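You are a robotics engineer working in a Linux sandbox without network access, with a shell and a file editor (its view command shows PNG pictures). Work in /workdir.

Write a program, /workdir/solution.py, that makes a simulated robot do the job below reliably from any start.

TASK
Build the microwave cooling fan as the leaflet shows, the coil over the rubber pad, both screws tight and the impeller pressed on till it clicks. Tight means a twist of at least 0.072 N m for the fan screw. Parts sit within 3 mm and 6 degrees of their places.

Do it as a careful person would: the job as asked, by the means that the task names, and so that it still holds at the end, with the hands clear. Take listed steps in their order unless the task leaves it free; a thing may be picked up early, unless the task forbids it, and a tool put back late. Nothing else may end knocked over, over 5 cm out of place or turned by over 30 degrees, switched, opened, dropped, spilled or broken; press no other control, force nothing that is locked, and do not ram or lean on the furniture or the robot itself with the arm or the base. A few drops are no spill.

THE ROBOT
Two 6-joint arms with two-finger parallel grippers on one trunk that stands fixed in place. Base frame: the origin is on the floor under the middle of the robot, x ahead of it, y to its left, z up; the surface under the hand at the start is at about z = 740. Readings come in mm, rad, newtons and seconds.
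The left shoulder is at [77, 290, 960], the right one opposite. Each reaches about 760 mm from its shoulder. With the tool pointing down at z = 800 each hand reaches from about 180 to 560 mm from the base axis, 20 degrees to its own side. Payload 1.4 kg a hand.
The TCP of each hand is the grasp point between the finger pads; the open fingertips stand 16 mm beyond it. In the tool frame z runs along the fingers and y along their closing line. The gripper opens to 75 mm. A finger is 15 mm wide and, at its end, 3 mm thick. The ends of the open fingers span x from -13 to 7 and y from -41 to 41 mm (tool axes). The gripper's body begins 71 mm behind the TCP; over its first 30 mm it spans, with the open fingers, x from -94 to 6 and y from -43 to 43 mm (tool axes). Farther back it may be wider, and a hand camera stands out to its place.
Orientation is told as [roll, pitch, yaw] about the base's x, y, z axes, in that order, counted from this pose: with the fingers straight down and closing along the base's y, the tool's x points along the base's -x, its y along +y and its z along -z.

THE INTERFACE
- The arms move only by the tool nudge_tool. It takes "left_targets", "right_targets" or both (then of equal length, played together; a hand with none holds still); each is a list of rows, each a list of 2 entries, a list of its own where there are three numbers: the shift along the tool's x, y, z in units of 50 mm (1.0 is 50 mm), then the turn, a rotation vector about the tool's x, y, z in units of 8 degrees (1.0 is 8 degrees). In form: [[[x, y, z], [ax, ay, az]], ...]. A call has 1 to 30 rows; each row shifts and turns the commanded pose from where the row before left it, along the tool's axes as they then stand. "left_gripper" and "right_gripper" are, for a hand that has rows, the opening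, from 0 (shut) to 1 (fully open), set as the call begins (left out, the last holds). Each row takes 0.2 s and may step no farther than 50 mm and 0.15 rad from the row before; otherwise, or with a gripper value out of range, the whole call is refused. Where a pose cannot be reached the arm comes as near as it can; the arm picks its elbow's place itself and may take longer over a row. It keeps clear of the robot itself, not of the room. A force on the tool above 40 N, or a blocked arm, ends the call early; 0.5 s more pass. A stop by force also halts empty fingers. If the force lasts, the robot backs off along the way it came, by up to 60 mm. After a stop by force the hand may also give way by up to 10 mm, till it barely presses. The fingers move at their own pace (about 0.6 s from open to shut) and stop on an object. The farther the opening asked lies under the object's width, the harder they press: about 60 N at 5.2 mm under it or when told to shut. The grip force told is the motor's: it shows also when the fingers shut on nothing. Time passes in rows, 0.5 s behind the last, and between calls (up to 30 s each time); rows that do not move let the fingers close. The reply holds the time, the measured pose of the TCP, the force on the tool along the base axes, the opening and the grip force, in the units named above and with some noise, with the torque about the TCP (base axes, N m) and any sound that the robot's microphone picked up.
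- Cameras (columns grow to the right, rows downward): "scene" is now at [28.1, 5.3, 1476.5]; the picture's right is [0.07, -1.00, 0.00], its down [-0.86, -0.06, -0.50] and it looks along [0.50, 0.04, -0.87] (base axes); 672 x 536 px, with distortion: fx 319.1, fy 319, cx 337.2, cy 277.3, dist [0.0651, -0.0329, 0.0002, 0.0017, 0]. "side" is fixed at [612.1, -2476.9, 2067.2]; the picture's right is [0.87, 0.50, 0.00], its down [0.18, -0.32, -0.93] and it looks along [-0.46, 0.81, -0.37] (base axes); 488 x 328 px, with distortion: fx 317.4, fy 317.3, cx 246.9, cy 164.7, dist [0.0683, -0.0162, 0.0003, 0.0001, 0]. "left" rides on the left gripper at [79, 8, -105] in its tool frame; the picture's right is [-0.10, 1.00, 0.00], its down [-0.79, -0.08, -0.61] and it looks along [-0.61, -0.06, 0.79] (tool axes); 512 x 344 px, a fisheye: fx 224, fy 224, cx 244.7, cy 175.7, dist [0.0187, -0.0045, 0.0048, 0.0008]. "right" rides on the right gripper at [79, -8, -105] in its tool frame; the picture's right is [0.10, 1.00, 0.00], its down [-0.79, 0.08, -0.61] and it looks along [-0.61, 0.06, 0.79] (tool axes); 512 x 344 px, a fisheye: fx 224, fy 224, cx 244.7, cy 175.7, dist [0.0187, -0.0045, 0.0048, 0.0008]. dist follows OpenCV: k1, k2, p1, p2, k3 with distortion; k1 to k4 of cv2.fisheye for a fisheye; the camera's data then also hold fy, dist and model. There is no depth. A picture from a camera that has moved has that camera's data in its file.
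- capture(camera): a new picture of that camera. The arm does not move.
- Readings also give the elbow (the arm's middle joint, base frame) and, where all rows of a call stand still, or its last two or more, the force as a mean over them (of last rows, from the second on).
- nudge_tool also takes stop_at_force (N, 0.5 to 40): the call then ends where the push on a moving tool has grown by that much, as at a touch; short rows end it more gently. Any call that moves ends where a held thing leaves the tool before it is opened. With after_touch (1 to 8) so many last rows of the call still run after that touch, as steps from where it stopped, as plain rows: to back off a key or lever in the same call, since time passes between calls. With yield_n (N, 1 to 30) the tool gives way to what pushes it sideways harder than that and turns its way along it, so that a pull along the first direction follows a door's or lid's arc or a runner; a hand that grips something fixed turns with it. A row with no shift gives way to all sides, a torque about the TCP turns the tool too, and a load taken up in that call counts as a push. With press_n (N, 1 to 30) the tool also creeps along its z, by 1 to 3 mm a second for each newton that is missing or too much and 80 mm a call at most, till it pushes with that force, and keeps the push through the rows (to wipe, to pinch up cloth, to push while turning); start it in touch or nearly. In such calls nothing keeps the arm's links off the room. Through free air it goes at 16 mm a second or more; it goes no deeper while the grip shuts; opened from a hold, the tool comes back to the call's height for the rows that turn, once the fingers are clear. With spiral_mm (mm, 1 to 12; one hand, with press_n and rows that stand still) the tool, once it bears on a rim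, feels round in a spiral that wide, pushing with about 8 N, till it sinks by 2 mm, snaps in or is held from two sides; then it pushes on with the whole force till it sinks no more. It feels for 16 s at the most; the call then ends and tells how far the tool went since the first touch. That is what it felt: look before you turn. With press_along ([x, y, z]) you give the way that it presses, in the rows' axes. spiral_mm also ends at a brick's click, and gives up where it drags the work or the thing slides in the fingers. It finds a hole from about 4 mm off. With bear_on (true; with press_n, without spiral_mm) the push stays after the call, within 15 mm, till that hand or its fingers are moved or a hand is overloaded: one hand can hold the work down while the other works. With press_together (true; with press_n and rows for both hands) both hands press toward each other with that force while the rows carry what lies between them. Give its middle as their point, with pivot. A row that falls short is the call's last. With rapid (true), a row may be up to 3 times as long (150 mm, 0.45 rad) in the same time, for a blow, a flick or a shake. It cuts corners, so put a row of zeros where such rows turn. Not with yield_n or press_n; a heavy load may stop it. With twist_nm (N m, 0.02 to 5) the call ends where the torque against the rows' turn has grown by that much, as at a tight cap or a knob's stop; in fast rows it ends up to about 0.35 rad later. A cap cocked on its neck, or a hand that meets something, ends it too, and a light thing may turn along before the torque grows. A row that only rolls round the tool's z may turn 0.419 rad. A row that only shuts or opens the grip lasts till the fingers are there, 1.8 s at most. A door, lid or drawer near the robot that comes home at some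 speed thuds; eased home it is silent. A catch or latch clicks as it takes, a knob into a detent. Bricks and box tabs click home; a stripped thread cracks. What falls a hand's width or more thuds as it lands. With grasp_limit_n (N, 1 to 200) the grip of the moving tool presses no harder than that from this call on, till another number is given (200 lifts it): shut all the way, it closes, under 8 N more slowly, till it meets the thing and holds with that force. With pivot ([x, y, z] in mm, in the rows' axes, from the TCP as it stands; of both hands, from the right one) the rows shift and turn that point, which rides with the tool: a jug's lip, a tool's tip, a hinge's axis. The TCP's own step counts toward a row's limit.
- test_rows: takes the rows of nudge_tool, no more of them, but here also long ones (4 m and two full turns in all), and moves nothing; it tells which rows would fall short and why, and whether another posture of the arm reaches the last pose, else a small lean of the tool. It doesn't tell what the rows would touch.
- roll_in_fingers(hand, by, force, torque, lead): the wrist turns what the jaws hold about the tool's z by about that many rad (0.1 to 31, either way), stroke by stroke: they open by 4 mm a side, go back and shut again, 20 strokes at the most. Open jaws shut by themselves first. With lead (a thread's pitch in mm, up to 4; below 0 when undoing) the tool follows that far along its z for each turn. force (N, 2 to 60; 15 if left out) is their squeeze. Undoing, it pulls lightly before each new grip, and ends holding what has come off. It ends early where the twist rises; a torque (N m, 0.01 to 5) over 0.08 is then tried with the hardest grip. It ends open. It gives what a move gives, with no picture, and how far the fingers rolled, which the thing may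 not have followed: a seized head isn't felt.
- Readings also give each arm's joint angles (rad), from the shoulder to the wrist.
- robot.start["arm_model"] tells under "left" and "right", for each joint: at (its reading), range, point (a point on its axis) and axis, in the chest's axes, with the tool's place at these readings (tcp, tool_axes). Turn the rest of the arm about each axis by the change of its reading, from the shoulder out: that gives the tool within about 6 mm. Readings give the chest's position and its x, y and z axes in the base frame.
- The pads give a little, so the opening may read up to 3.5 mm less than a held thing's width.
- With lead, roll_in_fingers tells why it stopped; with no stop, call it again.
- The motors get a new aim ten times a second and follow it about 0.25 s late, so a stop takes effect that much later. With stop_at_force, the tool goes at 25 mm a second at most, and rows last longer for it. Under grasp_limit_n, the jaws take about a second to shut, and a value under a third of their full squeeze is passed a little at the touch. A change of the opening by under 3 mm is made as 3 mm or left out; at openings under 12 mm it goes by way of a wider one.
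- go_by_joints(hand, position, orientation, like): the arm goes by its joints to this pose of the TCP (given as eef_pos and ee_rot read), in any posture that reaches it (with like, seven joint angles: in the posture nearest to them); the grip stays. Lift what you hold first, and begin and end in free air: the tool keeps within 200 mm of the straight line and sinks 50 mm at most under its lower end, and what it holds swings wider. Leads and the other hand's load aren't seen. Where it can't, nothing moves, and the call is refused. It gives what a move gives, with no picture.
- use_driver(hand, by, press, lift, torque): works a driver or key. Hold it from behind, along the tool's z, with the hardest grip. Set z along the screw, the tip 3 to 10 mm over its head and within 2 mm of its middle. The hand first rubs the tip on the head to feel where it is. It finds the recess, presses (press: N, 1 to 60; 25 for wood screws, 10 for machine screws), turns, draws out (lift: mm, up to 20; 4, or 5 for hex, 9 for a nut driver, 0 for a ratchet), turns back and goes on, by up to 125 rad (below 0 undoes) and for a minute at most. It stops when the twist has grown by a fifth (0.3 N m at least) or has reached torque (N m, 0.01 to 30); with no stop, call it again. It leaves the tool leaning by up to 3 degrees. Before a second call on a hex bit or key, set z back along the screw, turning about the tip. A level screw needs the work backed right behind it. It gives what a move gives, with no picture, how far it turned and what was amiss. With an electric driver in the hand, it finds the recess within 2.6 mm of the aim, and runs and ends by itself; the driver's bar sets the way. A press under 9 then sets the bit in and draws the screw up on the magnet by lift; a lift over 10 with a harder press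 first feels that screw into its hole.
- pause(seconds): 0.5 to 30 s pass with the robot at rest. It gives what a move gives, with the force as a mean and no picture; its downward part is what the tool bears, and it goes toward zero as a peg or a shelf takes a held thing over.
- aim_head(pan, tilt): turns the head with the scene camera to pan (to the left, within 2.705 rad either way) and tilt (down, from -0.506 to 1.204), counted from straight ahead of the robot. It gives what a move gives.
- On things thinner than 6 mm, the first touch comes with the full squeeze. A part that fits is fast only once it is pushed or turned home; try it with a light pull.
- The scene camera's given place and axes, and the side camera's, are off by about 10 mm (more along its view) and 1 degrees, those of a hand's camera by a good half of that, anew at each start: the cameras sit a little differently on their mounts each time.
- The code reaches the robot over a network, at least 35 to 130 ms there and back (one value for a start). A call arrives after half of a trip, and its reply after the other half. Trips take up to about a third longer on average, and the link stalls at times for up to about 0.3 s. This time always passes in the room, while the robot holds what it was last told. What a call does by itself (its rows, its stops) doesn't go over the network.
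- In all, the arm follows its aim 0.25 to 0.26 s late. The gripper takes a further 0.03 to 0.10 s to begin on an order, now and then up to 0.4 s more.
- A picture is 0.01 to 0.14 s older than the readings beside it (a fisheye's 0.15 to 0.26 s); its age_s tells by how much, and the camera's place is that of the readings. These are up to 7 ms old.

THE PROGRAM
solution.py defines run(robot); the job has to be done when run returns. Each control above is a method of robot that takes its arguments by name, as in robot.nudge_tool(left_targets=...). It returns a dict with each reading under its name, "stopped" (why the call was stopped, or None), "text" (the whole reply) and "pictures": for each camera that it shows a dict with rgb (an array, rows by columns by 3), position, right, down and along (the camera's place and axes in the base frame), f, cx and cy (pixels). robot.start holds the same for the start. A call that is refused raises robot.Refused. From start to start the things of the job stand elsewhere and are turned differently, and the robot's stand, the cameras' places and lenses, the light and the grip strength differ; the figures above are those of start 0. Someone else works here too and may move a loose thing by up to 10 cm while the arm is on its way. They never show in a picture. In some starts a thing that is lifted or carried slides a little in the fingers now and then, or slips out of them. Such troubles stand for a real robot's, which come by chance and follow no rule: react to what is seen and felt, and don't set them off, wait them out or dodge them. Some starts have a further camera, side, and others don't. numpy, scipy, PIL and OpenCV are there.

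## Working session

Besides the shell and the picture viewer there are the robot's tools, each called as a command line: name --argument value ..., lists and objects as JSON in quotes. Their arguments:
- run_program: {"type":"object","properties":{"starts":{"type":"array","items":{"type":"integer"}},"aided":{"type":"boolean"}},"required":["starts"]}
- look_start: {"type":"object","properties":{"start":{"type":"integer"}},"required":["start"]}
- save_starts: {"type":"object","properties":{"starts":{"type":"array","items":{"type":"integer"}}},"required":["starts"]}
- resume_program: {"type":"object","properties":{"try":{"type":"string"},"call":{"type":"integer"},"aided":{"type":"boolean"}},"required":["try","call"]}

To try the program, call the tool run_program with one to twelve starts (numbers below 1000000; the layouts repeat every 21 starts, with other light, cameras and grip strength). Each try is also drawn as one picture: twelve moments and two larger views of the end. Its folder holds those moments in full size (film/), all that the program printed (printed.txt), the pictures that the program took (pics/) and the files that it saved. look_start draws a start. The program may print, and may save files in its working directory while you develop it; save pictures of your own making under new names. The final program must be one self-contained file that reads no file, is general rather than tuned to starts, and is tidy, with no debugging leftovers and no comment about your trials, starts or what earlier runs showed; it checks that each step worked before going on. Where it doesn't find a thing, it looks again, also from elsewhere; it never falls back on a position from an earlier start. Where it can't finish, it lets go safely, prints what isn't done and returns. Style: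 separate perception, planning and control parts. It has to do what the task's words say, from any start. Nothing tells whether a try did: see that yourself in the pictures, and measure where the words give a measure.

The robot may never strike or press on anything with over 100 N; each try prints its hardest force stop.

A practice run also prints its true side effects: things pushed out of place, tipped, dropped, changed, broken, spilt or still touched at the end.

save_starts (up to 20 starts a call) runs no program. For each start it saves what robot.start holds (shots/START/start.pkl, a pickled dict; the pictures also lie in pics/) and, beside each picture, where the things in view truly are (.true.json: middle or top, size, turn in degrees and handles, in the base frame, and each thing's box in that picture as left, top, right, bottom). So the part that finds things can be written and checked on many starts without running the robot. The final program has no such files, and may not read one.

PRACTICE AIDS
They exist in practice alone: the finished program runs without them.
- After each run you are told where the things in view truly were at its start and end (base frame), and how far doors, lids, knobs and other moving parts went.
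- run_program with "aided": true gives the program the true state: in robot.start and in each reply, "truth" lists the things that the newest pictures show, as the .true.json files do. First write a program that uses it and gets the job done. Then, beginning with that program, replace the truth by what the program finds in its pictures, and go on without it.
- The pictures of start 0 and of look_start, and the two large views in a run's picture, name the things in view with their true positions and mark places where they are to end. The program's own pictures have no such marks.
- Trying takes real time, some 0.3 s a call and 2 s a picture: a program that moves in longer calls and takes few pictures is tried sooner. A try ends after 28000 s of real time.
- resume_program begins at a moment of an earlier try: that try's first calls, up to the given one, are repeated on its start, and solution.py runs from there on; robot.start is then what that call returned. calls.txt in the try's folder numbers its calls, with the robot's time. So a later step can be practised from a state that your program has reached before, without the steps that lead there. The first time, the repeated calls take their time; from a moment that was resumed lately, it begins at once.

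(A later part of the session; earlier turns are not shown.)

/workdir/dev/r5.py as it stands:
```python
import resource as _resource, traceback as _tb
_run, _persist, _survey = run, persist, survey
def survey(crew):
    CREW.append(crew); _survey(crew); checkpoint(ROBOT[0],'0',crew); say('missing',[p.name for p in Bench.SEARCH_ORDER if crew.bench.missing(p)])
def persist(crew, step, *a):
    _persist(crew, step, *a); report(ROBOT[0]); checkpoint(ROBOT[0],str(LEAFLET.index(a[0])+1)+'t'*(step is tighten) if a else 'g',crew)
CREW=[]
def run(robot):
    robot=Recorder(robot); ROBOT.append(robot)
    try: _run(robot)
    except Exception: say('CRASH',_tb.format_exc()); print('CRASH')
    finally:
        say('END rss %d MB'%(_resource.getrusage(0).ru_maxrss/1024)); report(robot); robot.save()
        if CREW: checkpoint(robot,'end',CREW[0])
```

```bash
cd /workdir; wc -l src/*.py dev/r5.py dev/rec.py; cat build.sh; cat src/00_head.py src/10_kin.py
```

```text
   156 src/00_head.py
    98 src/10_kin.py
   131 src/20_shapes.py
    69 src/22_hand.py
   205 src/24_parts.py
   251 src/30_picture.py
   141 src/35_map.py
   104 src/40_calib.py
   295 src/45_bench.py
   357 src/50_plan.py
    69 src/55_swing.py
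   305 src/60_arm.py
   127 src/70_scout.py
   208 src/80_handle.py
   128 src/85_screw.py
   139 src/90_job.py
    14 dev/r5.py
    84 dev/rec.py
  2881 total
#!/bin/bash
# build.sh [dev files...]: concatenates the sources
rm -rf claims; mkdir claims
cat src/*.py "$@" > solution.py; python -c "import solution"
"""Builds the microwave cooling fan from the parts scattered on the bench.

Lengths are in mm and angles in rad. A pose is a 4x4 matrix.
"""
import copy
import itertools
from dataclasses import astuple, dataclass, field, replace
from functools import cached_property, lru_cache

import cv2
import numpy as np
from scipy.optimize import least_squares
from scipy.spatial import ConvexHull
from scipy.spatial.transform import Rotation

cv2.setNumThreads(1)

TABLE_Z = 740.0
SIDES = ("left", "right")
UP = np.array([0.0, 0.0, 1.0])
HEADINGS = np.arange(24) * np.pi / 12


class Failed(Exception):
    """A step did not work; the message says what was seen or felt."""


class Slipped(Failed):
    """What the fingers held has left them."""


class Gone(Failed):
    """A thing is not where it was last seen."""

    def __init__(self, thing):
        super().__init__(f"the {thing.part.name} is not where it was")
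        self.thing = thing


# ======================================================================
# Geometry
# ======================================================================

def pose(rotation=None, position=None):
    out = np.eye(4)
    if rotation is not None:
        out[:3, :3] = rotation
    if position is not None:
        out[:3, 3] = position
    return out


def shift(x, y, z):
    return pose(position=(x, y, z))


def moved(frame, step):
    """The frame shifted by a step given in the axes of its parent."""
    return pose(position=step) @ frame


def inverse(frame):
    return np.linalg.inv(frame)


def apply(frame, points):
    """Points given in a frame, or in each of several frames, in the parent's axes."""
    points = np.asarray(points, float)
    origin = frame[..., None, :3, 3] if frame.ndim > 2 and points.ndim > 1 else frame[..., :3, 3]
    return points @ frame[..., :3, :3].swapaxes(-1, -2) + origin


def rotation(vector):
    return cv2.Rodrigues(np.asarray(vector, float))[0]


def rotation_vector(matrix):
    return Rotation.from_matrix(matrix).as_rotvec()


def from_twist(twist):
    return pose(rotation(twist[3:]), twist[:3])


def to_twist(frame):
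    return np.r_[frame[:3, 3], rotation_vector(frame[:3, :3])]


def turn(axis, angle):
    """Poses turned about the x, y or z axis (0, 1, 2), one for each angle."""
    angle = np.asarray(angle, float)
    i, j = (axis + 1) % 3, (axis + 2) % 3
    out = np.tile(np.eye(4), angle.shape + (1, 1))
    out[..., i, i] = out[..., j, j] = np.cos(angle)
    out[..., j, i] = np.sin(angle)
    out[..., i, j] = -np.sin(angle)
    return out


def planar(x, y, yaw=0.0, z=TABLE_Z):
    return shift(x, y, z) @ turn(2, yaw)


def heading(frame):
    return np.arctan2(frame[1, 0], frame[0, 0])


def lean(frame):
    return np.arccos(np.clip(frame[2, 2], -1, 1))


def unit(vectors):
    return vectors / np.maximum(norm(vectors)[..., None], 1e-12)


def norm(vectors):
    return np.linalg.norm(vectors, axis=-1)


def wrap(angle, period=2 * np.pi):
    return (angle + period / 2) % period - period / 2


def blend(start, end, share):
    turned = rotation_vector(start[:3, :3].T @ end[:3, :3])
    return pose(start[:3, :3] @ rotation(turned * share),
                start[:3, 3] + share * (end[:3, 3] - start[:3, 3]))


def along_ray(frame, eye, rise):
    """The frame moved along the line of sight from the eye, so that it rises by this much."""
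    way = frame[:3, 3] - eye
    return moved(frame, way * rise / way[2])


def spread(shifts, turns, about=np.eye(4)):
    """The covariance of a twist, from standard deviations along and about the axes of a frame in the thing."""
    axes, point = about[:3, :3], about[:3, 3]
    carry = np.block([[axes, np.cross(point, axes.T).T], [np.zeros((3, 3)), axes]])
    return carry @ np.diag(np.r_[np.broadcast_to(shifts, 3), np.broadcast_to(turns, 3)] ** 2) @ carry.T


def lattice(spacing, *extents):
    """All points of a grid that reaches this far either way along each axis."""
    axes = [np.arange(-(e // spacing), e // spacing + 1) * spacing for e in extents]
    return np.stack(np.meshgrid(*axes, indexing="ij"), -1).reshape(-1, len(extents)).astype(float)


TOOL_DOWN = pose(np.diag([-1.0, 1.0, -1.0]))


def tool_pose(position, yaw=0.0, pitch=0.0):
    """A tool pointing down. Yaw 0 has the camera on the -x side; a negative pitch lowers it."""
    return shift(*position) @ turn(2, yaw) @ turn(1, pitch) @ TOOL_DOWN


# ======================================================================
# Kinematics
# ======================================================================

class Kinematics:
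    """One arm. The left arm's angles are mirrored so that both arms share the formulas."""

    SHOULDER = 20.0
    UPPER = 264.0
    FORE = np.array([245.0, 60.0])
    WRIST = 74.0
    HAND = np.array([44.0, 0.0, 166.3])
    REAL_JOINTS = [0, 1, 3, 4, 5, 6]

    def __init__(self, side, start):
        self.sign = np.array([-1, 1, 1, 1, -1, -1] if side == "left" else [1] * 6)
        self.root = np.array([60.0, 300.0 if side == "left" else -300.0, 960.0])
        limits = np.array(start["arm_model"][side]["range"])[self.REAL_JOINTS]
        self.mirror_at = np.array([0, 0, 0, 0, np.pi if side == "left" else 0, 0])
        self.limits = np.sort(self.own_angles(limits.T).T, axis=1)

    def own_angles(self, angles):
        return self.mirror_at + self.sign * angles

    def frames(self, q):
        """The frame after each joint, and the tool's."""
        q = np.moveaxis(np.asarray(q, float), -1, 0)
        right_angle = np.pi / 2
        out = [shift(*self.root) @ turn(2, q[0])]
        out.append(out[-1] @ shift(self.SHOULDER, 0, 0) @ turn(1, q[1]))
        out.append(out[-1] @ shift(0, 0, self.UPPER) @ turn(1, q[2] - right_angle))
        out.append(out[-1] @ shift(self.FORE[0], 0, self.FORE[1]) @ turn(1, q[3] - right_angle))
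        out.append(out[-1] @ shift(0, 0, -self.WRIST) @ turn(0, right_angle - q[4]))
        out.append(out[-1] @ turn(2, -q[5]))
        out.append(out[-1] @ TOOL_DOWN @ shift(*self.HAND))
        return out

    def forward(self, q):
        return self.frames(q)[-1]

    def jacobian(self, q, point=None):
        """How a point of the hand (rows 0 to 2) and the hand's turn (3 to 5) follow each joint."""
        frames = self.frames(q)
        point = frames[-1][..., :3, 3] if point is None else point
        axes = np.stack([sign * frame[..., :3, column] for frame, column, sign
                         in zip(frames, (2, 1, 1, 1, 0, 2), (1, 1, 1, 1, -1, -1))], -2)
        arms = np.stack([point - frame[..., :3, 3] for frame in frames[:6]], -2)
        return np.swapaxes(np.concatenate([np.cross(axes, arms), axes], -1), -1, -2)

    def solve(self, tools):
        """The joint angles for tool poses; the elbow is straight where they are out of reach."""
        axes = tools[..., :3, :3]
        wrist = tools[..., :3, 3] - axes @ self.HAND - self.root
        swing = np.arctan2(wrist[..., 1], wrist[..., 0])
        local = turn(2, -swing)[..., :3, :3] @ axes @ TOOL_DOWN[:3, :3]
        pitch = np.arctan2(local[..., 0, 2], local[..., 2, 2])
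        sideways = np.arcsin(np.clip(-local[..., 1, 2], -1, 1))
        roll = np.arctan2(local[..., 1, 0], local[..., 1, 1])
        out = np.hypot(wrist[..., 0], wrist[..., 1]) - self.SHOULDER + self.WRIST * np.sin(pitch)
        up = wrist[..., 2] + self.WRIST * np.cos(pitch)
        fore = norm(self.FORE)
        cosine = (out ** 2 + up ** 2 - self.UPPER ** 2 - fore ** 2) / (2 * self.UPPER * fore)
        bend = np.arccos(np.clip(cosine, -1, 1))
        shoulder = np.arctan2(out, up) - np.arctan2(fore * np.sin(bend), self.UPPER + fore * np.cos(bend))
        elbow = bend + np.arctan2(self.FORE[1], self.FORE[0])
        return np.stack([swing, shoulder, elbow, pitch - shoulder - elbow + np.pi, np.pi / 2 - sideways, -roll], -1)

    def bend(self, q):
        """How far the elbow is from being straight."""
        return q[..., 2] - np.arctan2(self.FORE[1], self.FORE[0])

    def margin(self, q):
        """How far (rad) the joints stay inside their limits, the elbow from being straight and the hand from the trunk."""
        x, y, z = np.moveaxis(apply(self.forward(q), Hand.CORNERS), -1, 0)
        trunk = (x - np.where(np.abs(y) > 420, 50, np.where(z < 955, 152, 112))).min(-1) / 400
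        return np.minimum.reduce([np.minimum(q - self.limits[:, 0], self.limits[:, 1] - q).min(-1), self.bend(q) / 3, trunk])

    def refine(self, q, tool):
        """Joint angles that agree best with both the angle readings and the finer pose reading."""
        here = self.forward(q)
        error = np.r_[tool[:3, 3] - here[:3, 3], rotation_vector(tool[:3, :3] @ here[:3, :3].T)]
        jacobian = self.jacobian(q)
        noise = np.diag([0.1] * 3 + [0.0007] * 3) ** 2 / 0.001 ** 2
        return q + jacobian.T @ np.linalg.solve(jacobian @ jacobian.T + noise, error)

    def gravity_torques(self, q):
        """Rough torque (N m) of the arm's weight on each joint."""
        frames = self.frames(q)
        at = [frame[..., :3, 3] for frame in frames]
        hand = (frames[6] @ np.array([-35.0, 0.0, -80.0, 1.0]))[..., :3]
        masses = ((1.47, (at[1] + at[2]) / 2, 2), (0.98, (at[2] + at[3]) / 2, 3),
                  (0.47, at[4], 4), (1.1, 0.35 * at[4] + 0.65 * hand, 6))
        torques = 0.0
        for mass, point, joints in masses:
            torques = torques - 9.81e-3 * mass * self.jacobian(q, point)[..., 2, :] * (np.arange(6) < joints)
        return torques
```

```bash
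cd /workdir; cat src/60_arm.py
```

```text
# ======================================================================
# Control: the arm
# ======================================================================

class Slack:
    """Learns how far each joint's command has to lead the joint: friction, sag and the load's weight."""

    STIFFNESS = np.array([80.0, 80.0, 80.0, 10.0, 10.0, 10.0])
    NOISE = np.array([2.5, 4.0, 5.0, 4.0, 2.0, 2.0]) * 1e-3

    def __init__(self, kinematics):
        self.kinematics = kinematics
        self.state = np.r_[0, -4, -2, 0, 0, 0, 10, 27, 18, 22, 20, 19, 0] * 1e-3
        self.covariance = np.diag(np.r_[1.5, 4, 4, 3, 2, 2, 1.5, 3, 3, 3, 2, 2, 0] ** 2 * 1e-6)

    def _terms(self, q, sense):
        weight = 9.81e-3 * self.kinematics.jacobian(q)[2] / self.STIFFNESS
        friction = np.ones(6)
        friction[1] += 0.06 * (self.kinematics.gravity_torques(q)[1] - 8)
        return np.c_[np.eye(6), np.diag(sense * friction), weight]

    def lead(self, q, sense=0.0):
        return self._terms(q, sense) @ self.state

    def friction(self, q):
        return self.lead(q, np.ones(6)) - self.lead(q)

    def learn(self, q, sense, lead):
        terms = self._terms(q, sense)[sense != 0]
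        if len(terms):
            self.covariance[:6, :6] += np.diag((0.15 * self.NOISE) ** 2)
            spread = terms @ self.covariance @ terms.T + np.diag(self.NOISE[sense != 0] ** 2)
            bound = 2.5 * np.sqrt(np.diag(spread))
            gain = self.covariance @ terms.T @ np.linalg.inv(spread)
            self.state = self.state + gain @ np.clip(lead[sense != 0] - terms @ self.state, -bound, bound)
            self.covariance = self.covariance - gain @ terms @ self.covariance

    def carry(self, mass):
        self.state[12] = mass
        self.covariance[12] = self.covariance[:, 12] = 0
        self.covariance[12, 12] = (0.3 * mass) ** 2


class Arm:
    """Moves one hand along paths of true poses."""

    ROW_MM, ROW_RAD, MOST_ROWS = 50.0, np.radians(8), 30
    LONGEST_MM, LONGEST_RAD = 48.0, 0.145
    SMALLEST_MOVE = 0.002
    TRIM_NOISE = np.array([0, 0, 0, 4.0, 1.8, 3.0]) * 1e-3
    LASH = np.array([1.5, 0.01, 0.01, 0.5, 0.8, 0.7]) * 1e-3
    WIND_UP = np.array([0.15, 0.05, 0.06, 0.06, 0.08, 0.07])

    def __init__(self, robot, side):
        self.robot, self.side = robot, side
        self.kinematics = Kinematics(side, robot.start)
        self.slack = Slack(self.kinematics)
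        self.trim_lead, self.trims = np.array([0, 0, 0, 2.5, -1.3, -5.0]) * 1e-3, np.zeros(6)
        self.in_step = False
        self.heard = ""
        self.load = None
        self.mishaps = []
        self.aim = self._pose_in(robot.start)
        self.motors, self.sense = self.kinematics.solve(self.aim), np.zeros(6)
        self._read(robot.start)
        view = robot.start["pictures"][side]
        axes = Rotation.from_matrix(np.array([view["right"], view["down"], view["along"]]).T).as_matrix()
        self.calibration = Calibration(self.kinematics, inverse(self.aim) @ pose(axes, view["position"]))

    @property
    def tool(self):
        return self.calibration.tool(self.joints)

    @property
    def lowest(self):
        """The height of the fingertips."""
        return Hand.lowest(self.tool, self.opening)

    def _pose_in(self, reply):
        axes = Rotation.from_euler("xyz", reply[self.side + "_ee_rot"]).as_matrix()
        return pose(axes, reply[self.side + "_eef_pos"]) @ TOOL_DOWN

    def _read(self, reply):
        self.reply = reply
        self.opening = reply[self.side + "_gripper_width"]
        self.squeeze = reply[self.side + "_gripper_force"] #DBG
        self.moment = reply[self.side + "_moment"][2]
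        angles = self.kinematics.own_angles(np.array(reply[self.side + "_joint angles"])[Kinematics.REAL_JOINTS])
        motors = self.kinematics.refine(angles, self._pose_in(reply))
        self.sense = np.clip(self.sense + (motors - self.motors) / self.LASH, -1, 1)
        self.motors = motors
        strain = np.clip(self.kinematics.solve(self.aim) - motors, -0.08, 0.08)
        self.joints = motors - self.LASH * self.sense - self.WIND_UP * strain

    def photograph(self):
        return Picture(self.robot.capture(camera=self.side)["pictures"][self.side], self)

    def rows(self, aims, stretch):
        rows = []
        for aim in aims:
            twist = to_twist(inverse(self.aim) @ aim)
            count = int(max(norm(twist[:3]) / self.LONGEST_MM, norm(twist[3:]) / self.LONGEST_RAD) / stretch) + 1
            for stop in [blend(self.aim, aim, (i + 1) / count) for i in range(count)]:
                twist = to_twist(inverse(self.aim) @ stop)
                rows.append([(twist[:3] / self.ROW_MM).tolist(), (twist[3:] / self.ROW_RAD).tolist()])
                self.aim = stop
        return rows

    def command(self, joint_rows, opening=None, **options):
        """Sends joint commands, one for each row."""
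        rows = self.rows(self.kinematics.forward(np.array(joint_rows)), 3 if options.get("rapid") else 1)
        if opening is not None:
            options[self.side + "_gripper"] = float(np.clip(opening / Hand.FULL_OPENING, 0, 1))
        for first in range(0, len(rows), self.MOST_ROWS):
            reply = self.robot.nudge_tool(**{self.side + "_targets": rows[first:first + self.MOST_ROWS]}, **options)
            self.heard += reply["text"]
            stopped = str(reply["stopped"] or "")
            if stopped:
                self.aim = self._pose_in(reply)
            self.in_step &= not stopped and "out of reach" not in reply["text"]
            self._read(reply)
            if "left the tool" in stopped or self.load and self.opening < self.load.least_opening:
                raise Slipped(f"the {self.side} hand has lost its hold")
            if stopped:
                raise Failed(f"the {self.side} arm was stopped: {stopped}")

    def resynchronise(self):
        """Gives an absolute command, so that the commanded pose is known. The hand must be in free air."""
        if not self.in_step:
            aim = self.kinematics.forward(self.joints)
            angles = Rotation.from_matrix((aim @ TOOL_DOWN)[:3, :3]).as_euler("xyz")
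            try:
                reply = self.robot.go_by_joints(hand=self.side, position=aim[:3, 3].tolist(), orientation=angles.tolist())
            except self.robot.Refused:
                return
            self.aim, self.in_step = aim, True
            self._read(reply)

    def _timed(self, path, speed):
        """Joint positions along a path, one for each row, slower toward both its ends."""
        tools = self.kinematics.forward(path)
        turns = norm(rotation_vector(tools[:-1, :3, :3].swapaxes(1, 2) @ tools[1:, :3, :3]))
        along = np.r_[0, np.cumsum(np.maximum(norm(np.diff(tools[:, :3, 3], axis=0)), 330 * turns))]
        marks = np.linspace(0, along[-1], 200)
        speeds = np.minimum(speed, np.minimum(45 + 3.5 * marks, 18 + 4 * marks[::-1]))
        times = np.r_[0, np.cumsum(np.diff(marks) / speeds[1:])]
        stops = np.interp(np.linspace(0, times[-1], 2 + int(times[-1] / 0.2))[1:], times, marks)
        return np.stack([np.interp(stops, along, angles) for angles in path.T], -1)

    def follow(self, path, speed=225.0, press=0.0, free=True, wait=0, **options):
        """Follows a path of joint angles, leading each joint by its friction.

        The hand first waits for some rows, and at the end the shoulder pushes on downward by press (mm).
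        """
        reached, sense, travelled = self.joints, np.zeros(6), np.zeros(6)
        commands = []
        for q in self._timed(np.vstack([reached, path]), speed):
            way = np.where(np.abs(q - reached) > self.SMALLEST_MOVE, np.sign(q - reached), sense)
            step = np.where(way * (q - reached) > 0, q - reached, 0)
            reached, travelled, sense = reached + step, np.where(way == sense, travelled, 0) + step, way
            commands.append(reached + self.slack.lead(q, sense))
        first = np.sign(np.round((commands[0] - self.joints - self.slack.lead(self.joints)) / 0.01))
        start = [self.joints + self.slack.lead(self.joints, share * first) for share in [0.0] * wait + [0.7]]
        end = [commands[-1], commands[-1], reached + self.slack.lead(reached)]
        if press:
            end = [commands[-1], commands[-1] + self._lowering(press / 2)] + [self._pressing(reached, press)] * 2
        self.command(start + commands + end, **options)
        if free and not press and self.kinematics.bend(reached) > 0.45:
            self.slack.learn(reached, sense * (np.abs(travelled) > 0.012), commands[-1] - self.joints)

    def line_to(self, goal, start=None):
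        start = self.tool if start is None else start
        path = straight(self.calibration, start, goal)
        if path is None:
            ends, margins = self.calibration.joints(np.array([start, goal]))
            if margins[1] < 0.005:
                raise Failed(f"the {self.side} arm does not reach there")
            return joint_line(*ends)
        return path

    def glide(self, *goals, speed=120.0, **options):
        """Goes in straight lines through these poses."""
        self.follow(np.vstack([self.line_to(goal, start) for start, goal in zip((None, *goals), goals)]), speed, **options)

    def land(self, *goals, speed=80.0, tolerance=3.5):
        """Glides, and comes anew from a little higher while it ends too far off."""
        for _ in range(3):
            self.glide(*goals, speed=speed)
            error = apply(self.tool, Hand.PAD) - apply(goals[-1], Hand.PAD)
            say('     land', now(), error) #DBG
            if norm(error) < tolerance:
                return
            self.rise(10 - min(error[2], 5))
            goals, tolerance = [moved(goals[-1], -0.5 * np.clip(error, -4, 4))], tolerance + 1.5

    def sweep(self, path, opening=None, press=0.0):
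        """Sets the fingers, then turns the wrist quickly along a path. The shoulder may press down meanwhile."""
        stops = np.vstack([self.joints, path[(len(path) - 1) % 2::2]])
        senses = np.clip(np.diff(stops, axis=0) * (0, 0, 0, 1, 1, 1) / self.SMALLEST_MOVE, -1, 1) + SHOULDER * bool(press)
        rows = [q + self.slack.lead(q, sense) + self._lowering(press) for q, sense in zip(stops[1:], senses)]
        start = np.r_[path[0, :3], self.joints[3:]]
        waiting = [] if opening is None else [start + self.slack.lead(start)] * 3
        self.command(waiting + rows + rows[-1:], opening, rapid=True)

    def grip(self, opening, **options):
        """Shuts or opens the fingers, the arm's command staying as it is."""
        self.command([self.kinematics.solve(self.aim)], opening, **options)

    def take(self, load):
        self.load = load
        self.slack.carry(load.part.mass)

    def release(self, opening):
        self.load = None
        self.slack.carry(0.0)
        self.grip(min(opening, Hand.FULL_OPENING), grasp_limit_n=200)

    def rise(self, height, speed=120.0):
        """Goes straight up, or by the shoulder where that is out of reach."""
        path = straight(self.calibration, self.tool, raised(self.calibration, self.tool, height))
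        self.follow(joint_line(self.joints, self.joints - self._lowering(height)) if path is None else path, speed, free=False)

    def _lowering(self, depth):
        """The turn of the shoulder that lowers the hand by this much."""
        return SHOULDER * depth / -self.kinematics.jacobian(self.joints)[2, 1]

    def _yielding(self, q, force):
        """How far the joints give under a force that the fingertips exert."""
        return self.kinematics.jacobian(q, apply(self.kinematics.forward(q), Hand.PAD))[:3].T @ force * 1e-3 / Slack.STIFFNESS

    def _pressing(self, q, depth):
        """The command that presses down by the shoulder while friction keeps the other joints still."""
        lowering = self._lowering(depth)
        braced = self._yielding(q, -UP)
        bound = 0.6 * self.slack.friction(q)
        return q + self.slack.lead(q, SHOULDER) + lowering + np.clip(braced * lowering[1] / braced[1], -bound, bound) * (1 - SHOULDER)

    def _lowered_to(self, point, height):
        """The joint angles at which the shoulder alone has brought a point of the hand to this height."""
        q = self.joints
        for _ in range(3):
            place = apply(self.calibration.tool(q), point)
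            q = q + SHOULDER * (height - place[2]) / self.kinematics.jacobian(q, place)[2, 1]
        return q

    def hover_for(self, goal, gap):
        """The pose from which the shoulder alone lowers the hand to the goal."""
        q, _ = self.calibration.joints(goal)
        return self.calibration.tool(q + SHOULDER * gap / self.kinematics.jacobian(q)[2, 1])

    def trim(self, goal, point, tolerance, span=0.0, tries=3, level=False):
        """Corrects with the wrist where a point of the hand will come down, or where it is if it stays level.

        The span (mm) weighs the hand's turn. Returns how far (mm) it still misses.
        """
        target = apply(goal, point)
        weights = np.array([1, 1, 0, 9, 9, span])
        for attempt in range(tries + 1):
            q = self.joints if level else self._lowered_to(point, target[2])
            tool = self.calibration.tool(q)
            error = weights * np.r_[target - apply(tool, point), rotation_vector(goal[:3, :3] @ tool[:3, :3].T)]
            miss = norm(error[[0, 1, 5]])
            if miss < tolerance * (1 + 0.25 * attempt) or attempt == tries:
                return miss
            effects = self.kinematics.jacobian(q, target)
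            effects = weights[:, None] * (effects - (not level) * np.outer(effects[:, 1], effects[2] / effects[2, 1]))
            steps = [np.linalg.solve(e.T @ e + np.diag([1, 1, 1, 1, 1, 60.0]), e.T @ error)
                     for e in (effects * np.r_[0, 0, 0, used] for used in itertools.product((0, 1), repeat=3))]
            self._step_wrist(min(steps[1:], key=lambda step: norm(error - effects @ step) ** 2 + 60 * step[5] ** 2
                                 + (norm(effects.T) ** 2) @ (self.TRIM_NOISE * (step != 0)) ** 2))

    def _step_wrist(self, step):
        """Lands wrist joints finely: each backs off, and then comes to its goal from the same side as ever."""
        q, used = self.joints, 1.0 * (step != 0)
        back = q + step - 0.018 * used + self.slack.lead(q, -used)
        stroke = q + step + self.slack.lead(q, used) + self.trim_lead * used
        self.command([back] * (2 if np.abs(step).max() < 0.03 else 3) + [stroke] * 3 + [q + step + self.slack.lead(q)])
        say('     wrist', now(), self.side, (step*1e3).round()[3:], 'short', ((q+step-self.joints)*used*1e3).round(1)[3:], 'lead', ((self.trim_lead+self.slack.lead(q,used))*1e3).round()[3:]) #DBG
        self.trims += used
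        self.trim_lead += used * np.clip(q + step - self.joints, -0.012, 0.012) / np.clip(self.trims + 0.5, 1, 4)

    def dip(self, point, height, press, opening=None):
        """Lowers a point of the hand to this height by the shoulder alone, and presses on by some mm."""
        q, end = self.joints, self._pressing(self._lowered_to(point, height), press)
        start = q + self.slack.lead(q, SHOULDER)
        self.command([start + share * (end - start) for share in (0.15, 0.45, 0.75, 1, 1)], opening)

    def rub(self, strength=3.0):
        """Keeps pressing while it pushes sideways all round, ever harder, till the part finds its guide."""
        pressing = self.kinematics.solve(self.aim)
        angles, forces = np.arange(14) * 1.87, np.linspace(1.2, strength, 14)
        self.command([pressing + self._yielding(self.joints, force * np.array([np.cos(a), np.sin(a), 0])) * (1, 0, 1, 1, 1, 6)
                      for a, force in zip(angles, forces)] + [pressing])

    def push(self, force, rows=5):
        """Presses straight down with this force (N)."""
        q, start = self.joints, self.kinematics.solve(self.aim)
        yielding = self._yielding(q, -force * UP)
        end = q + self.slack.lead(q, np.clip(yielding / self.slack.friction(q), -1, 1) * (SHOULDER + 0.5 * (1 - SHOULDER))) + yielding
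        self.command(np.linspace(start, end, rows + 1)[1:])

    def ease(self, rows=2):
        """Takes the strain off the arm where it is."""
        self.command(np.linspace(self.kinematics.solve(self.aim), self.joints + self.slack.lead(self.joints), rows + 1)[1:])
```

```bash
cd /workdir; cat src/80_handle.py src/85_screw.py
```

```text
# ======================================================================
# Control: handling the parts
# ======================================================================

SOFT_SQUEEZE = 10.0
GAP = 5.0


def hover(crew, grasp):
    """Brings the fingers over a thing. Returns whether it lies as planned for."""
    arm, thing, planned = grasp.arm, grasp.thing, grasp.thing.frame
    crew.approach(arm, raised(arm.calibration, grasp.tool, PICK_HOVER), grasp.opening)
    if not crew.bench.follow(thing, arm.photograph(), (9, 24)):
        raise Gone(thing)
    change = to_twist(inverse(planned) @ thing.frame)
    return norm(change[3:]) < 0.2 and norm(change[:3]) < 13


def drag(grasp, goal):
    """Sets the shut fingers down behind a thing, and pulls it along the table to the goal."""
    arm, thing, tip = grasp.arm, grasp.thing, Hand.TIP * UP
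    pull = (goal - thing.frame)[:3, 3] * (1, 1, 0)
    arm.land(arm.hover_for(grasp.tool, 14), tolerance=5)
    arm.dip(tip, apply(grasp.tool, tip)[2], 6.0)
    arm.ease()
    arm.glide(moved(arm.tool, pull), speed=40, free=False)
    thing.frame = moved(thing.frame, 0.9 * pull)
    arm.ease()
    arm.rise(PICK_HOVER)


def pick(bench, grasp):
    """Takes up the thing under the fingers."""
    arm, thing = grasp.arm, grasp.thing
    for attempt in range(3):
        in_hand = close_in(bench, grasp)
        error = apply(in_hand, grasp.grip.point) - apply(grasp.in_hand, grasp.grip.point)
        say('   ', now(), 'in hand error', error) #DBG
        if norm(error * (1, 0.6, 0.6)) < 2.0 + 0.8 * attempt:
            break
        arm.rise(16)
    else:
        raise Failed(f"the fingers do not come down round the {thing.part.name}")
    arm.grip(0, grasp_limit_n=SOFT_SQUEEZE if thing.part.soft else 200)
    load = Load(thing.part, grasp.grip, in_hand)
    say('   ', now(), 'closed %.1f %.1f N'%(arm.opening, arm.squeeze), load.in_hand[:3,3]) #DBG
    if not load.least_opening < arm.opening < grasp.grip.width + 1.5 + 12 * bool(grasp.askew):
        raise Failed(f"the fingers did not get hold of the {thing.part.name}")
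    bench.remove(thing)
    arm.take(load)
    arm.rise(PICK_HOVER - 6)
    say('   ', now(), 'lifted %.1f %.1f N'%(arm.opening, arm.squeeze), screws(arm.robot, 752)) #DBG
    if thing.part is SCREW:
        load.settle_screw(arm.photograph())


def close_in(bench, grasp):
    """Brings the open fingers down round a thing. Returns its pose in the tool's frame."""
    arm, thing = grasp.arm, grasp.thing
    arm.land(arm.hover_for(grasp.tool, GAP * grasp.on_table))
    bench.follow(thing, arm.photograph())
    if arm.trim(grasp.tool, Hand.PAD, 1.0, level=not grasp.on_table) > 4 or not grasp.on_table:
        return inverse(arm.tool) @ thing.frame
    arm.dip(Hand.PAD, apply(grasp.tool, Hand.PAD)[2], 9.0)
    picture = arm.photograph()
    above = arm.lowest - Hand.lowest(grasp.tool, arm.opening)
    say('   ', now(), 'contact above %.1f'%above) #DBG
    if abs(above) < 4:
        thing.frame = along_ray(thing.frame, picture.camera[:3, 3], above)
    bench.follow(thing, picture)
    return inverse(arm.tool) @ thing.frame


def set_down(crew, arm, frame):
    """Puts the load on the table in this pose."""
    load = arm.load
    crew.approach(arm, moved(frame @ inverse(load.in_hand), PLACE_HOVER * UP))
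    load.resight(arm.photograph())
    arm.glide(moved(frame @ inverse(load.in_hand), 1.0 * UP), speed=60, press=6.0)
    thing = load.at(arm.tool)
    thing.frame = moved(frame, (thing.frame - frame)[:3, 3] * (1, 1, 0))
    arm.ease()
    arm.release(arm.opening + 18)
    crew.bench.loose.append(thing)
    arm.rise(PICK_HOVER)


class Fitting:
    """Brings the load of an arm onto its guide, and down to its seat."""

    PRESS = 13.0

    def __init__(self, crew, arm, slot, goal):
        self.crew, self.bench, self.arm, self.slot, self.load = crew, crew.bench, arm, slot, arm.load
        self.base = self.bench.base.frame
        self.turned = (inverse(self.base) @ goal)[:3, :3]
        self.sunk = 2.0 if slot.part is SCREW else 3.5
        self.clicked = False

    def tool_for(self, point):
        """The hand's pose that has the part's origin at this point of the base's frame."""
        return self.base @ pose(self.turned, point) @ inverse(self.load.in_hand)

    @property
    def place(self):
        """The part's pose in the base's frame."""
        return inverse(self.base) @ self.arm.tool @ self.load.in_hand

    @property
    def depth(self):
        return self.slot.entry - self.place[2, 3]

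    def look(self):
        picture = self.arm.photograph()
        self.load.resight(picture)
        held = self.load.at(picture.tool)
        self.base = self.bench.sight_base(picture, held)
        if self.base is None:
            raise Gone(self.bench.base)
        for thing in self.bench.built:
            if thing.part is self.slot.guide:
                self.bench.sight_built(picture, self.base, thing, held)
        say('   ', now(), 'look: off entry', self.place[:3,3]-self.bench.entry(self.slot), 'turn', (rotation_vector(self.place[:3,:3]@self.turned.T)*1e3).round(), 'open %.1f'%self.arm.opening, screws(self.arm.robot)) #DBG
        return picture

    def come_over(self):
        """Brings the part over the assembly."""
        self.crew.approach(self.arm, self.tool_for(self.bench.entry(self.slot) * (1, 1, 0) + (self.bench.top + PLACE_HOVER) * UP))
        self.look()

    def touch_down(self):
        """Lowers the part onto its guide as exactly as may be, and rubs it about if it does not sink."""
        arm, entry = self.arm, self.bench.entry(self.slot)
        over = [self.tool_for(entry * (1, 1, 0) + (self.place[2, 3] - 10) * UP)] * bool(self.depth < -32)
        arm.land(*over, arm.hover_for(self.tool_for(entry), GAP), speed=60)
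        self.look()
        goal, origin = self.tool_for(self.bench.entry(self.slot)), self.load.in_hand[:3, 3]
        miss = arm.trim(goal, origin, 0.35, span=POST_X * self.slot.part.keyed)
        arm.dip(origin, apply(goal, origin)[2], self.PRESS)
        say('   ', now(), 'trim miss %.2f dip depth %.1f'%(miss, self.depth), self.place[:3,3]-self.bench.entry(self.slot)) #DBG
        if self.depth < self.sunk:
            arm.rub()
            say('   ', now(), 'rub depth %.1f'%self.depth, self.place[:3,3]-self.bench.entry(self.slot)) #DBG

    def engage(self):
        """Feels for the guide, again and again till the part sinks onto it."""
        arm, slot, load = self.arm, self.slot, self.load
        for attempt in range(7):
            self.touch_down()
            picture = self.look()
            if self.depth > self.sunk and norm((self.place[:3, 3] - self.bench.entry(slot))[:2]) < 3.2:
                return
            if slot.part is IMPELLER and self.press_home():
                return
            if abs(self.depth) < self.sunk:
                touching = along_ray(load.at(arm.tool).frame, picture.camera[:3, 3], 0.7 * self.depth)
                load.in_hand = inverse(arm.tool) @ touching
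            arm.rise(13 + max(self.depth, 0))
        raise Failed(f"the {slot.part.name} does not go onto the {slot.guide.name}")

    def press_home(self):
        """Pushes ever harder. Returns whether the part has clicked."""
        arm = self.arm
        arm.heard = ""
        for force in (8, 13, 18, 23, 28, 33):
            arm.push(force)
            say('   ', now(), 'push', force, self.place[:3,3]-self.slot.frame[:3,3], (rotation_vector(self.place[:3,:3]@self.turned.T)*1e3).round(), arm.reply[arm.side+'_ft_force']) #DBG
            if "click" in arm.heard:
                break
        arm.ease(5)
        self.clicked = "click" in arm.heard
        return self.clicked

    def seat(self):
        """Slides the part down its guide, shaking it free where it sticks. Returns whether it is home."""
        arm, slot = self.arm, self.slot
        if slot.part is IMPELLER:
            return self.clicked or self.press_home()
        if slot.part is SCREW:
            return True
        arm.glide(self.tool_for(slot.frame[:3, 3] + UP), speed=50, press=7.0)
        for attempt in range(4):
            say('   ', now(), 'seat', self.place[:3,3]-slot.frame[:3,3], arm.reply[arm.side+'_ft_force']) #DBG
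            if self.place[2, 3] < slot.seat + (1.0 if slot.part is BLUE_BRIDGE else 4.0):
                return True
            arm.rub()
            arm.push(6.0 + 3 * attempt)
        arm.ease()
        self.look()
        return self.place[2, 3] < slot.seat + 3.5

    def let_go(self):
        arm = self.arm
        self.look() #DBG
        arm.ease()
        self.bench.built.append(Thing(self.slot.part, self.slot.frame @ pose(self.turned if self.slot.part is IMPELLER else None)))
        arm.release(self.load.grip.width + RELEASE_ROOM)
        arm.rise(max(TABLE_Z + self.bench.top + 12 - arm.lowest, 25))

    def run(self):
        self.come_over()
        self.engage()
        if not self.seat():
            raise Failed(f"the {self.slot.part.name} does not go home")
        self.let_go()
        self.crew.confirm_last_built([self.arm.photograph()])


class Screwing:
    """Turns a standing screw down with the fingers, till the wrist feels that it is tight."""

    WIDE = 22.0
    LIGHT_GRIP = 6.4
    MOST_TURN = 80.0
    # Twists (N m): the first sign of the seat, and what is aimed at to be safely over the leaflet's 0.072.
    SEATING = 0.04
    TIGHT = 0.13

    def __init__(self, crew, screw):
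        self.crew, self.bench, self.screw = crew, crew.bench, screw
        self.swing = plan_screwing(crew.arms, crew.bench, screw)
        if self.swing is None:
            raise Failed("no hand can turn the screw where it stands")
        self.arm, self.stance = self.swing.arm, self.swing.joints
        self.foot = apply(self.bench.base.frame, np.r_[screw.frame[:2, 3], BRIDGE_TOP])
        self.touching = -np.inf
        self.idle_moments = []
        say(now(), 'SWING', self.arm.side, self.swing.rolls[[0,-1]], np.array(self.swing.info)) #DBG

    @property
    def path(self):
        return wrist_path(self.arm, self.stance, self.foot, self.swing.rolls)

    @property
    def twist(self):
        """The twist on the fingers, beyond what the wrist's friction shows in free strokes."""
        return self.arm.moment - np.mean(self.idle_moments)

    def look(self):
        """Finds the screw's axis and follows its height."""
        picture = self.arm.photograph()
        base = self.bench.sight_base(picture)
        if base is None:
            raise Gone(self.bench.base)
        self.foot = apply(base, np.r_[self.screw.frame[:2, 3], BRIDGE_TOP])
        self.bench.sight_screw(picture, base, self.screw)

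    def come_round(self):
        """Brings the open fingers down round the head, and feels what it takes to turn the wrist there."""
        arm, tool = self.arm, self.arm.calibration.tool(self.swing.joints)
        self.crew.approach(arm, raised(arm.calibration, tool, 36), self.WIDE)
        self.look()
        tool = moved(tool, self.foot - apply(tool, SCREW_PAD))
        tool = moved(tool, (self.foot[2] + 5.0 - Hand.lowest(tool, SCREW_OPENING)) * UP)
        arm.land(raised(arm.calibration, tool, 12), tool, speed=60)
        self.stance = arm.joints
        self.look()
        self.wind_back(lower=False)
        for stretch in np.array_split(self.path[1:], 3):
            arm.sweep(stretch)
            self.idle_moments.append(arm.moment)
        say('    idle', self.idle_moments) #DBG

    def wind_back(self, lower=True):
        """Opens the fingers and brings them to the start of a stroke, round the head and close over the bridge."""
        arm, path = self.arm, self.path
        arm.sweep(path[:max(np.searchsorted(path[:, 5], arm.joints[5] - 0.04), 1)][::-1], SCREW_OPENING)
        self.stance = arm.joints
        arm.trim(arm.calibration.tool(self.path[0]), SCREW_PAD, 1.8, span=3.0, tries=2, level=True)
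        above = arm.lowest - self.foot[2]
        if lower and above > min(self.touching, 1.5) + 0.9:
            arm.dip(SCREW_PAD, apply(arm.tool, SCREW_PAD)[2] - above, 8.0, SCREW_OPENING - 3.1)
            arm.ease()
            self.stance, self.touching = arm.joints, arm.lowest - self.foot[2]
        self.back = np.r_[(apply(arm.tool, SCREW_PAD) - self.foot)[:2], above, arm.lowest - self.foot[2]] #DBG

    def stroke(self, starting):
        """A quick stroke with a light grip, pressing while the thread takes. Returns whether the screw ran freely."""
        arm = self.arm
        self.wind_back(lower=not starting)
        arm.sweep(self.path[1:], self.LIGHT_GRIP, 6.0 * starting)
        say('   ', now(), 't%.0f'%arm.reply['t'], 'back', self.back.round(1), 'end', (apply(arm.tool, SCREW_PAD) - self.foot)[:2].round(1), 'held %.1f %.0fN'%(arm.opening,arm.squeeze), 'low %.1f'%(arm.lowest-self.foot[2]), 'twist %.3f'%self.twist, screws(arm.robot)) #DBG
        if arm.opening < self.LIGHT_GRIP + 0.5:
            raise Slipped("the fingers have missed the screw's head")
        closing = unit(arm.tool[:3, 1] * (1, 1, 0))
        self.foot = self.foot + 0.3 * closing * ((apply(arm.tool, SCREW_PAD) - self.foot) @ closing)
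        free = self.twist < self.SEATING
        if free:
            self.idle_moments.append(arm.moment)
        return free

    def tighten(self):
        """A stroke in short steps with the hardest grip. Returns whether the twist has grown enough."""
        arm, twists = self.arm, []
        self.wind_back()
        arm.grip(0)
        stance, axis, roll = arm.joints, apply(arm.tool, SCREW_PAD), arm.joints[5] + 0.08
        while roll < self.swing.rolls[-1] + 0.05:
            arm.sweep(wrist_path(arm, stance, axis, [roll]))
            twists.append(self.twist)
            say('     tighten', now(), self.back.round(1) if len(twists)==1 else '', 'roll %.2f twist %.3f held %.1f %.0fN'%(arm.joints[5]-stance[5], self.twist, arm.opening, arm.squeeze), screws(arm.robot)) #DBG
            if sum(twists[-2:]) > 2 * self.TIGHT or sum(twists[-5:]) > 4 * self.TIGHT:
                return True
            roll += 0.25 if twists[-1] < self.SEATING else 0.12 if twists[-1] < 0.1 else 0.05
        return False

    def turn_home(self):
        free_strokes, slips = 0, 0
        for count in range(int(self.MOST_TURN / np.ptp(self.swing.rolls))):
            try:
                free_strokes += 1
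                if not self.stroke(starting=count < 4) or free_strokes > 6:
                    free_strokes = 0
                    if self.tighten():
                        return
            except Slipped:
                slips, free_strokes = slips + 1, 6
                say('    SLIP', now()) #DBG
                if slips > 3:
                    raise
                self.arm.ease()
                self.arm.release(SCREW_OPENING)
                self.look()
        raise Failed("the screw does not get tight")

    def run(self):
        self.come_round()
        self.turn_home()
        self.arm.ease()
        self.arm.release(self.WIDE - 4)
        self.arm.rise(42)
        self.look()
        if self.screw.frame[2, 3] > SCREW_HOME + 2.5:
            raise Failed("the screw is tight before its head is down")
```

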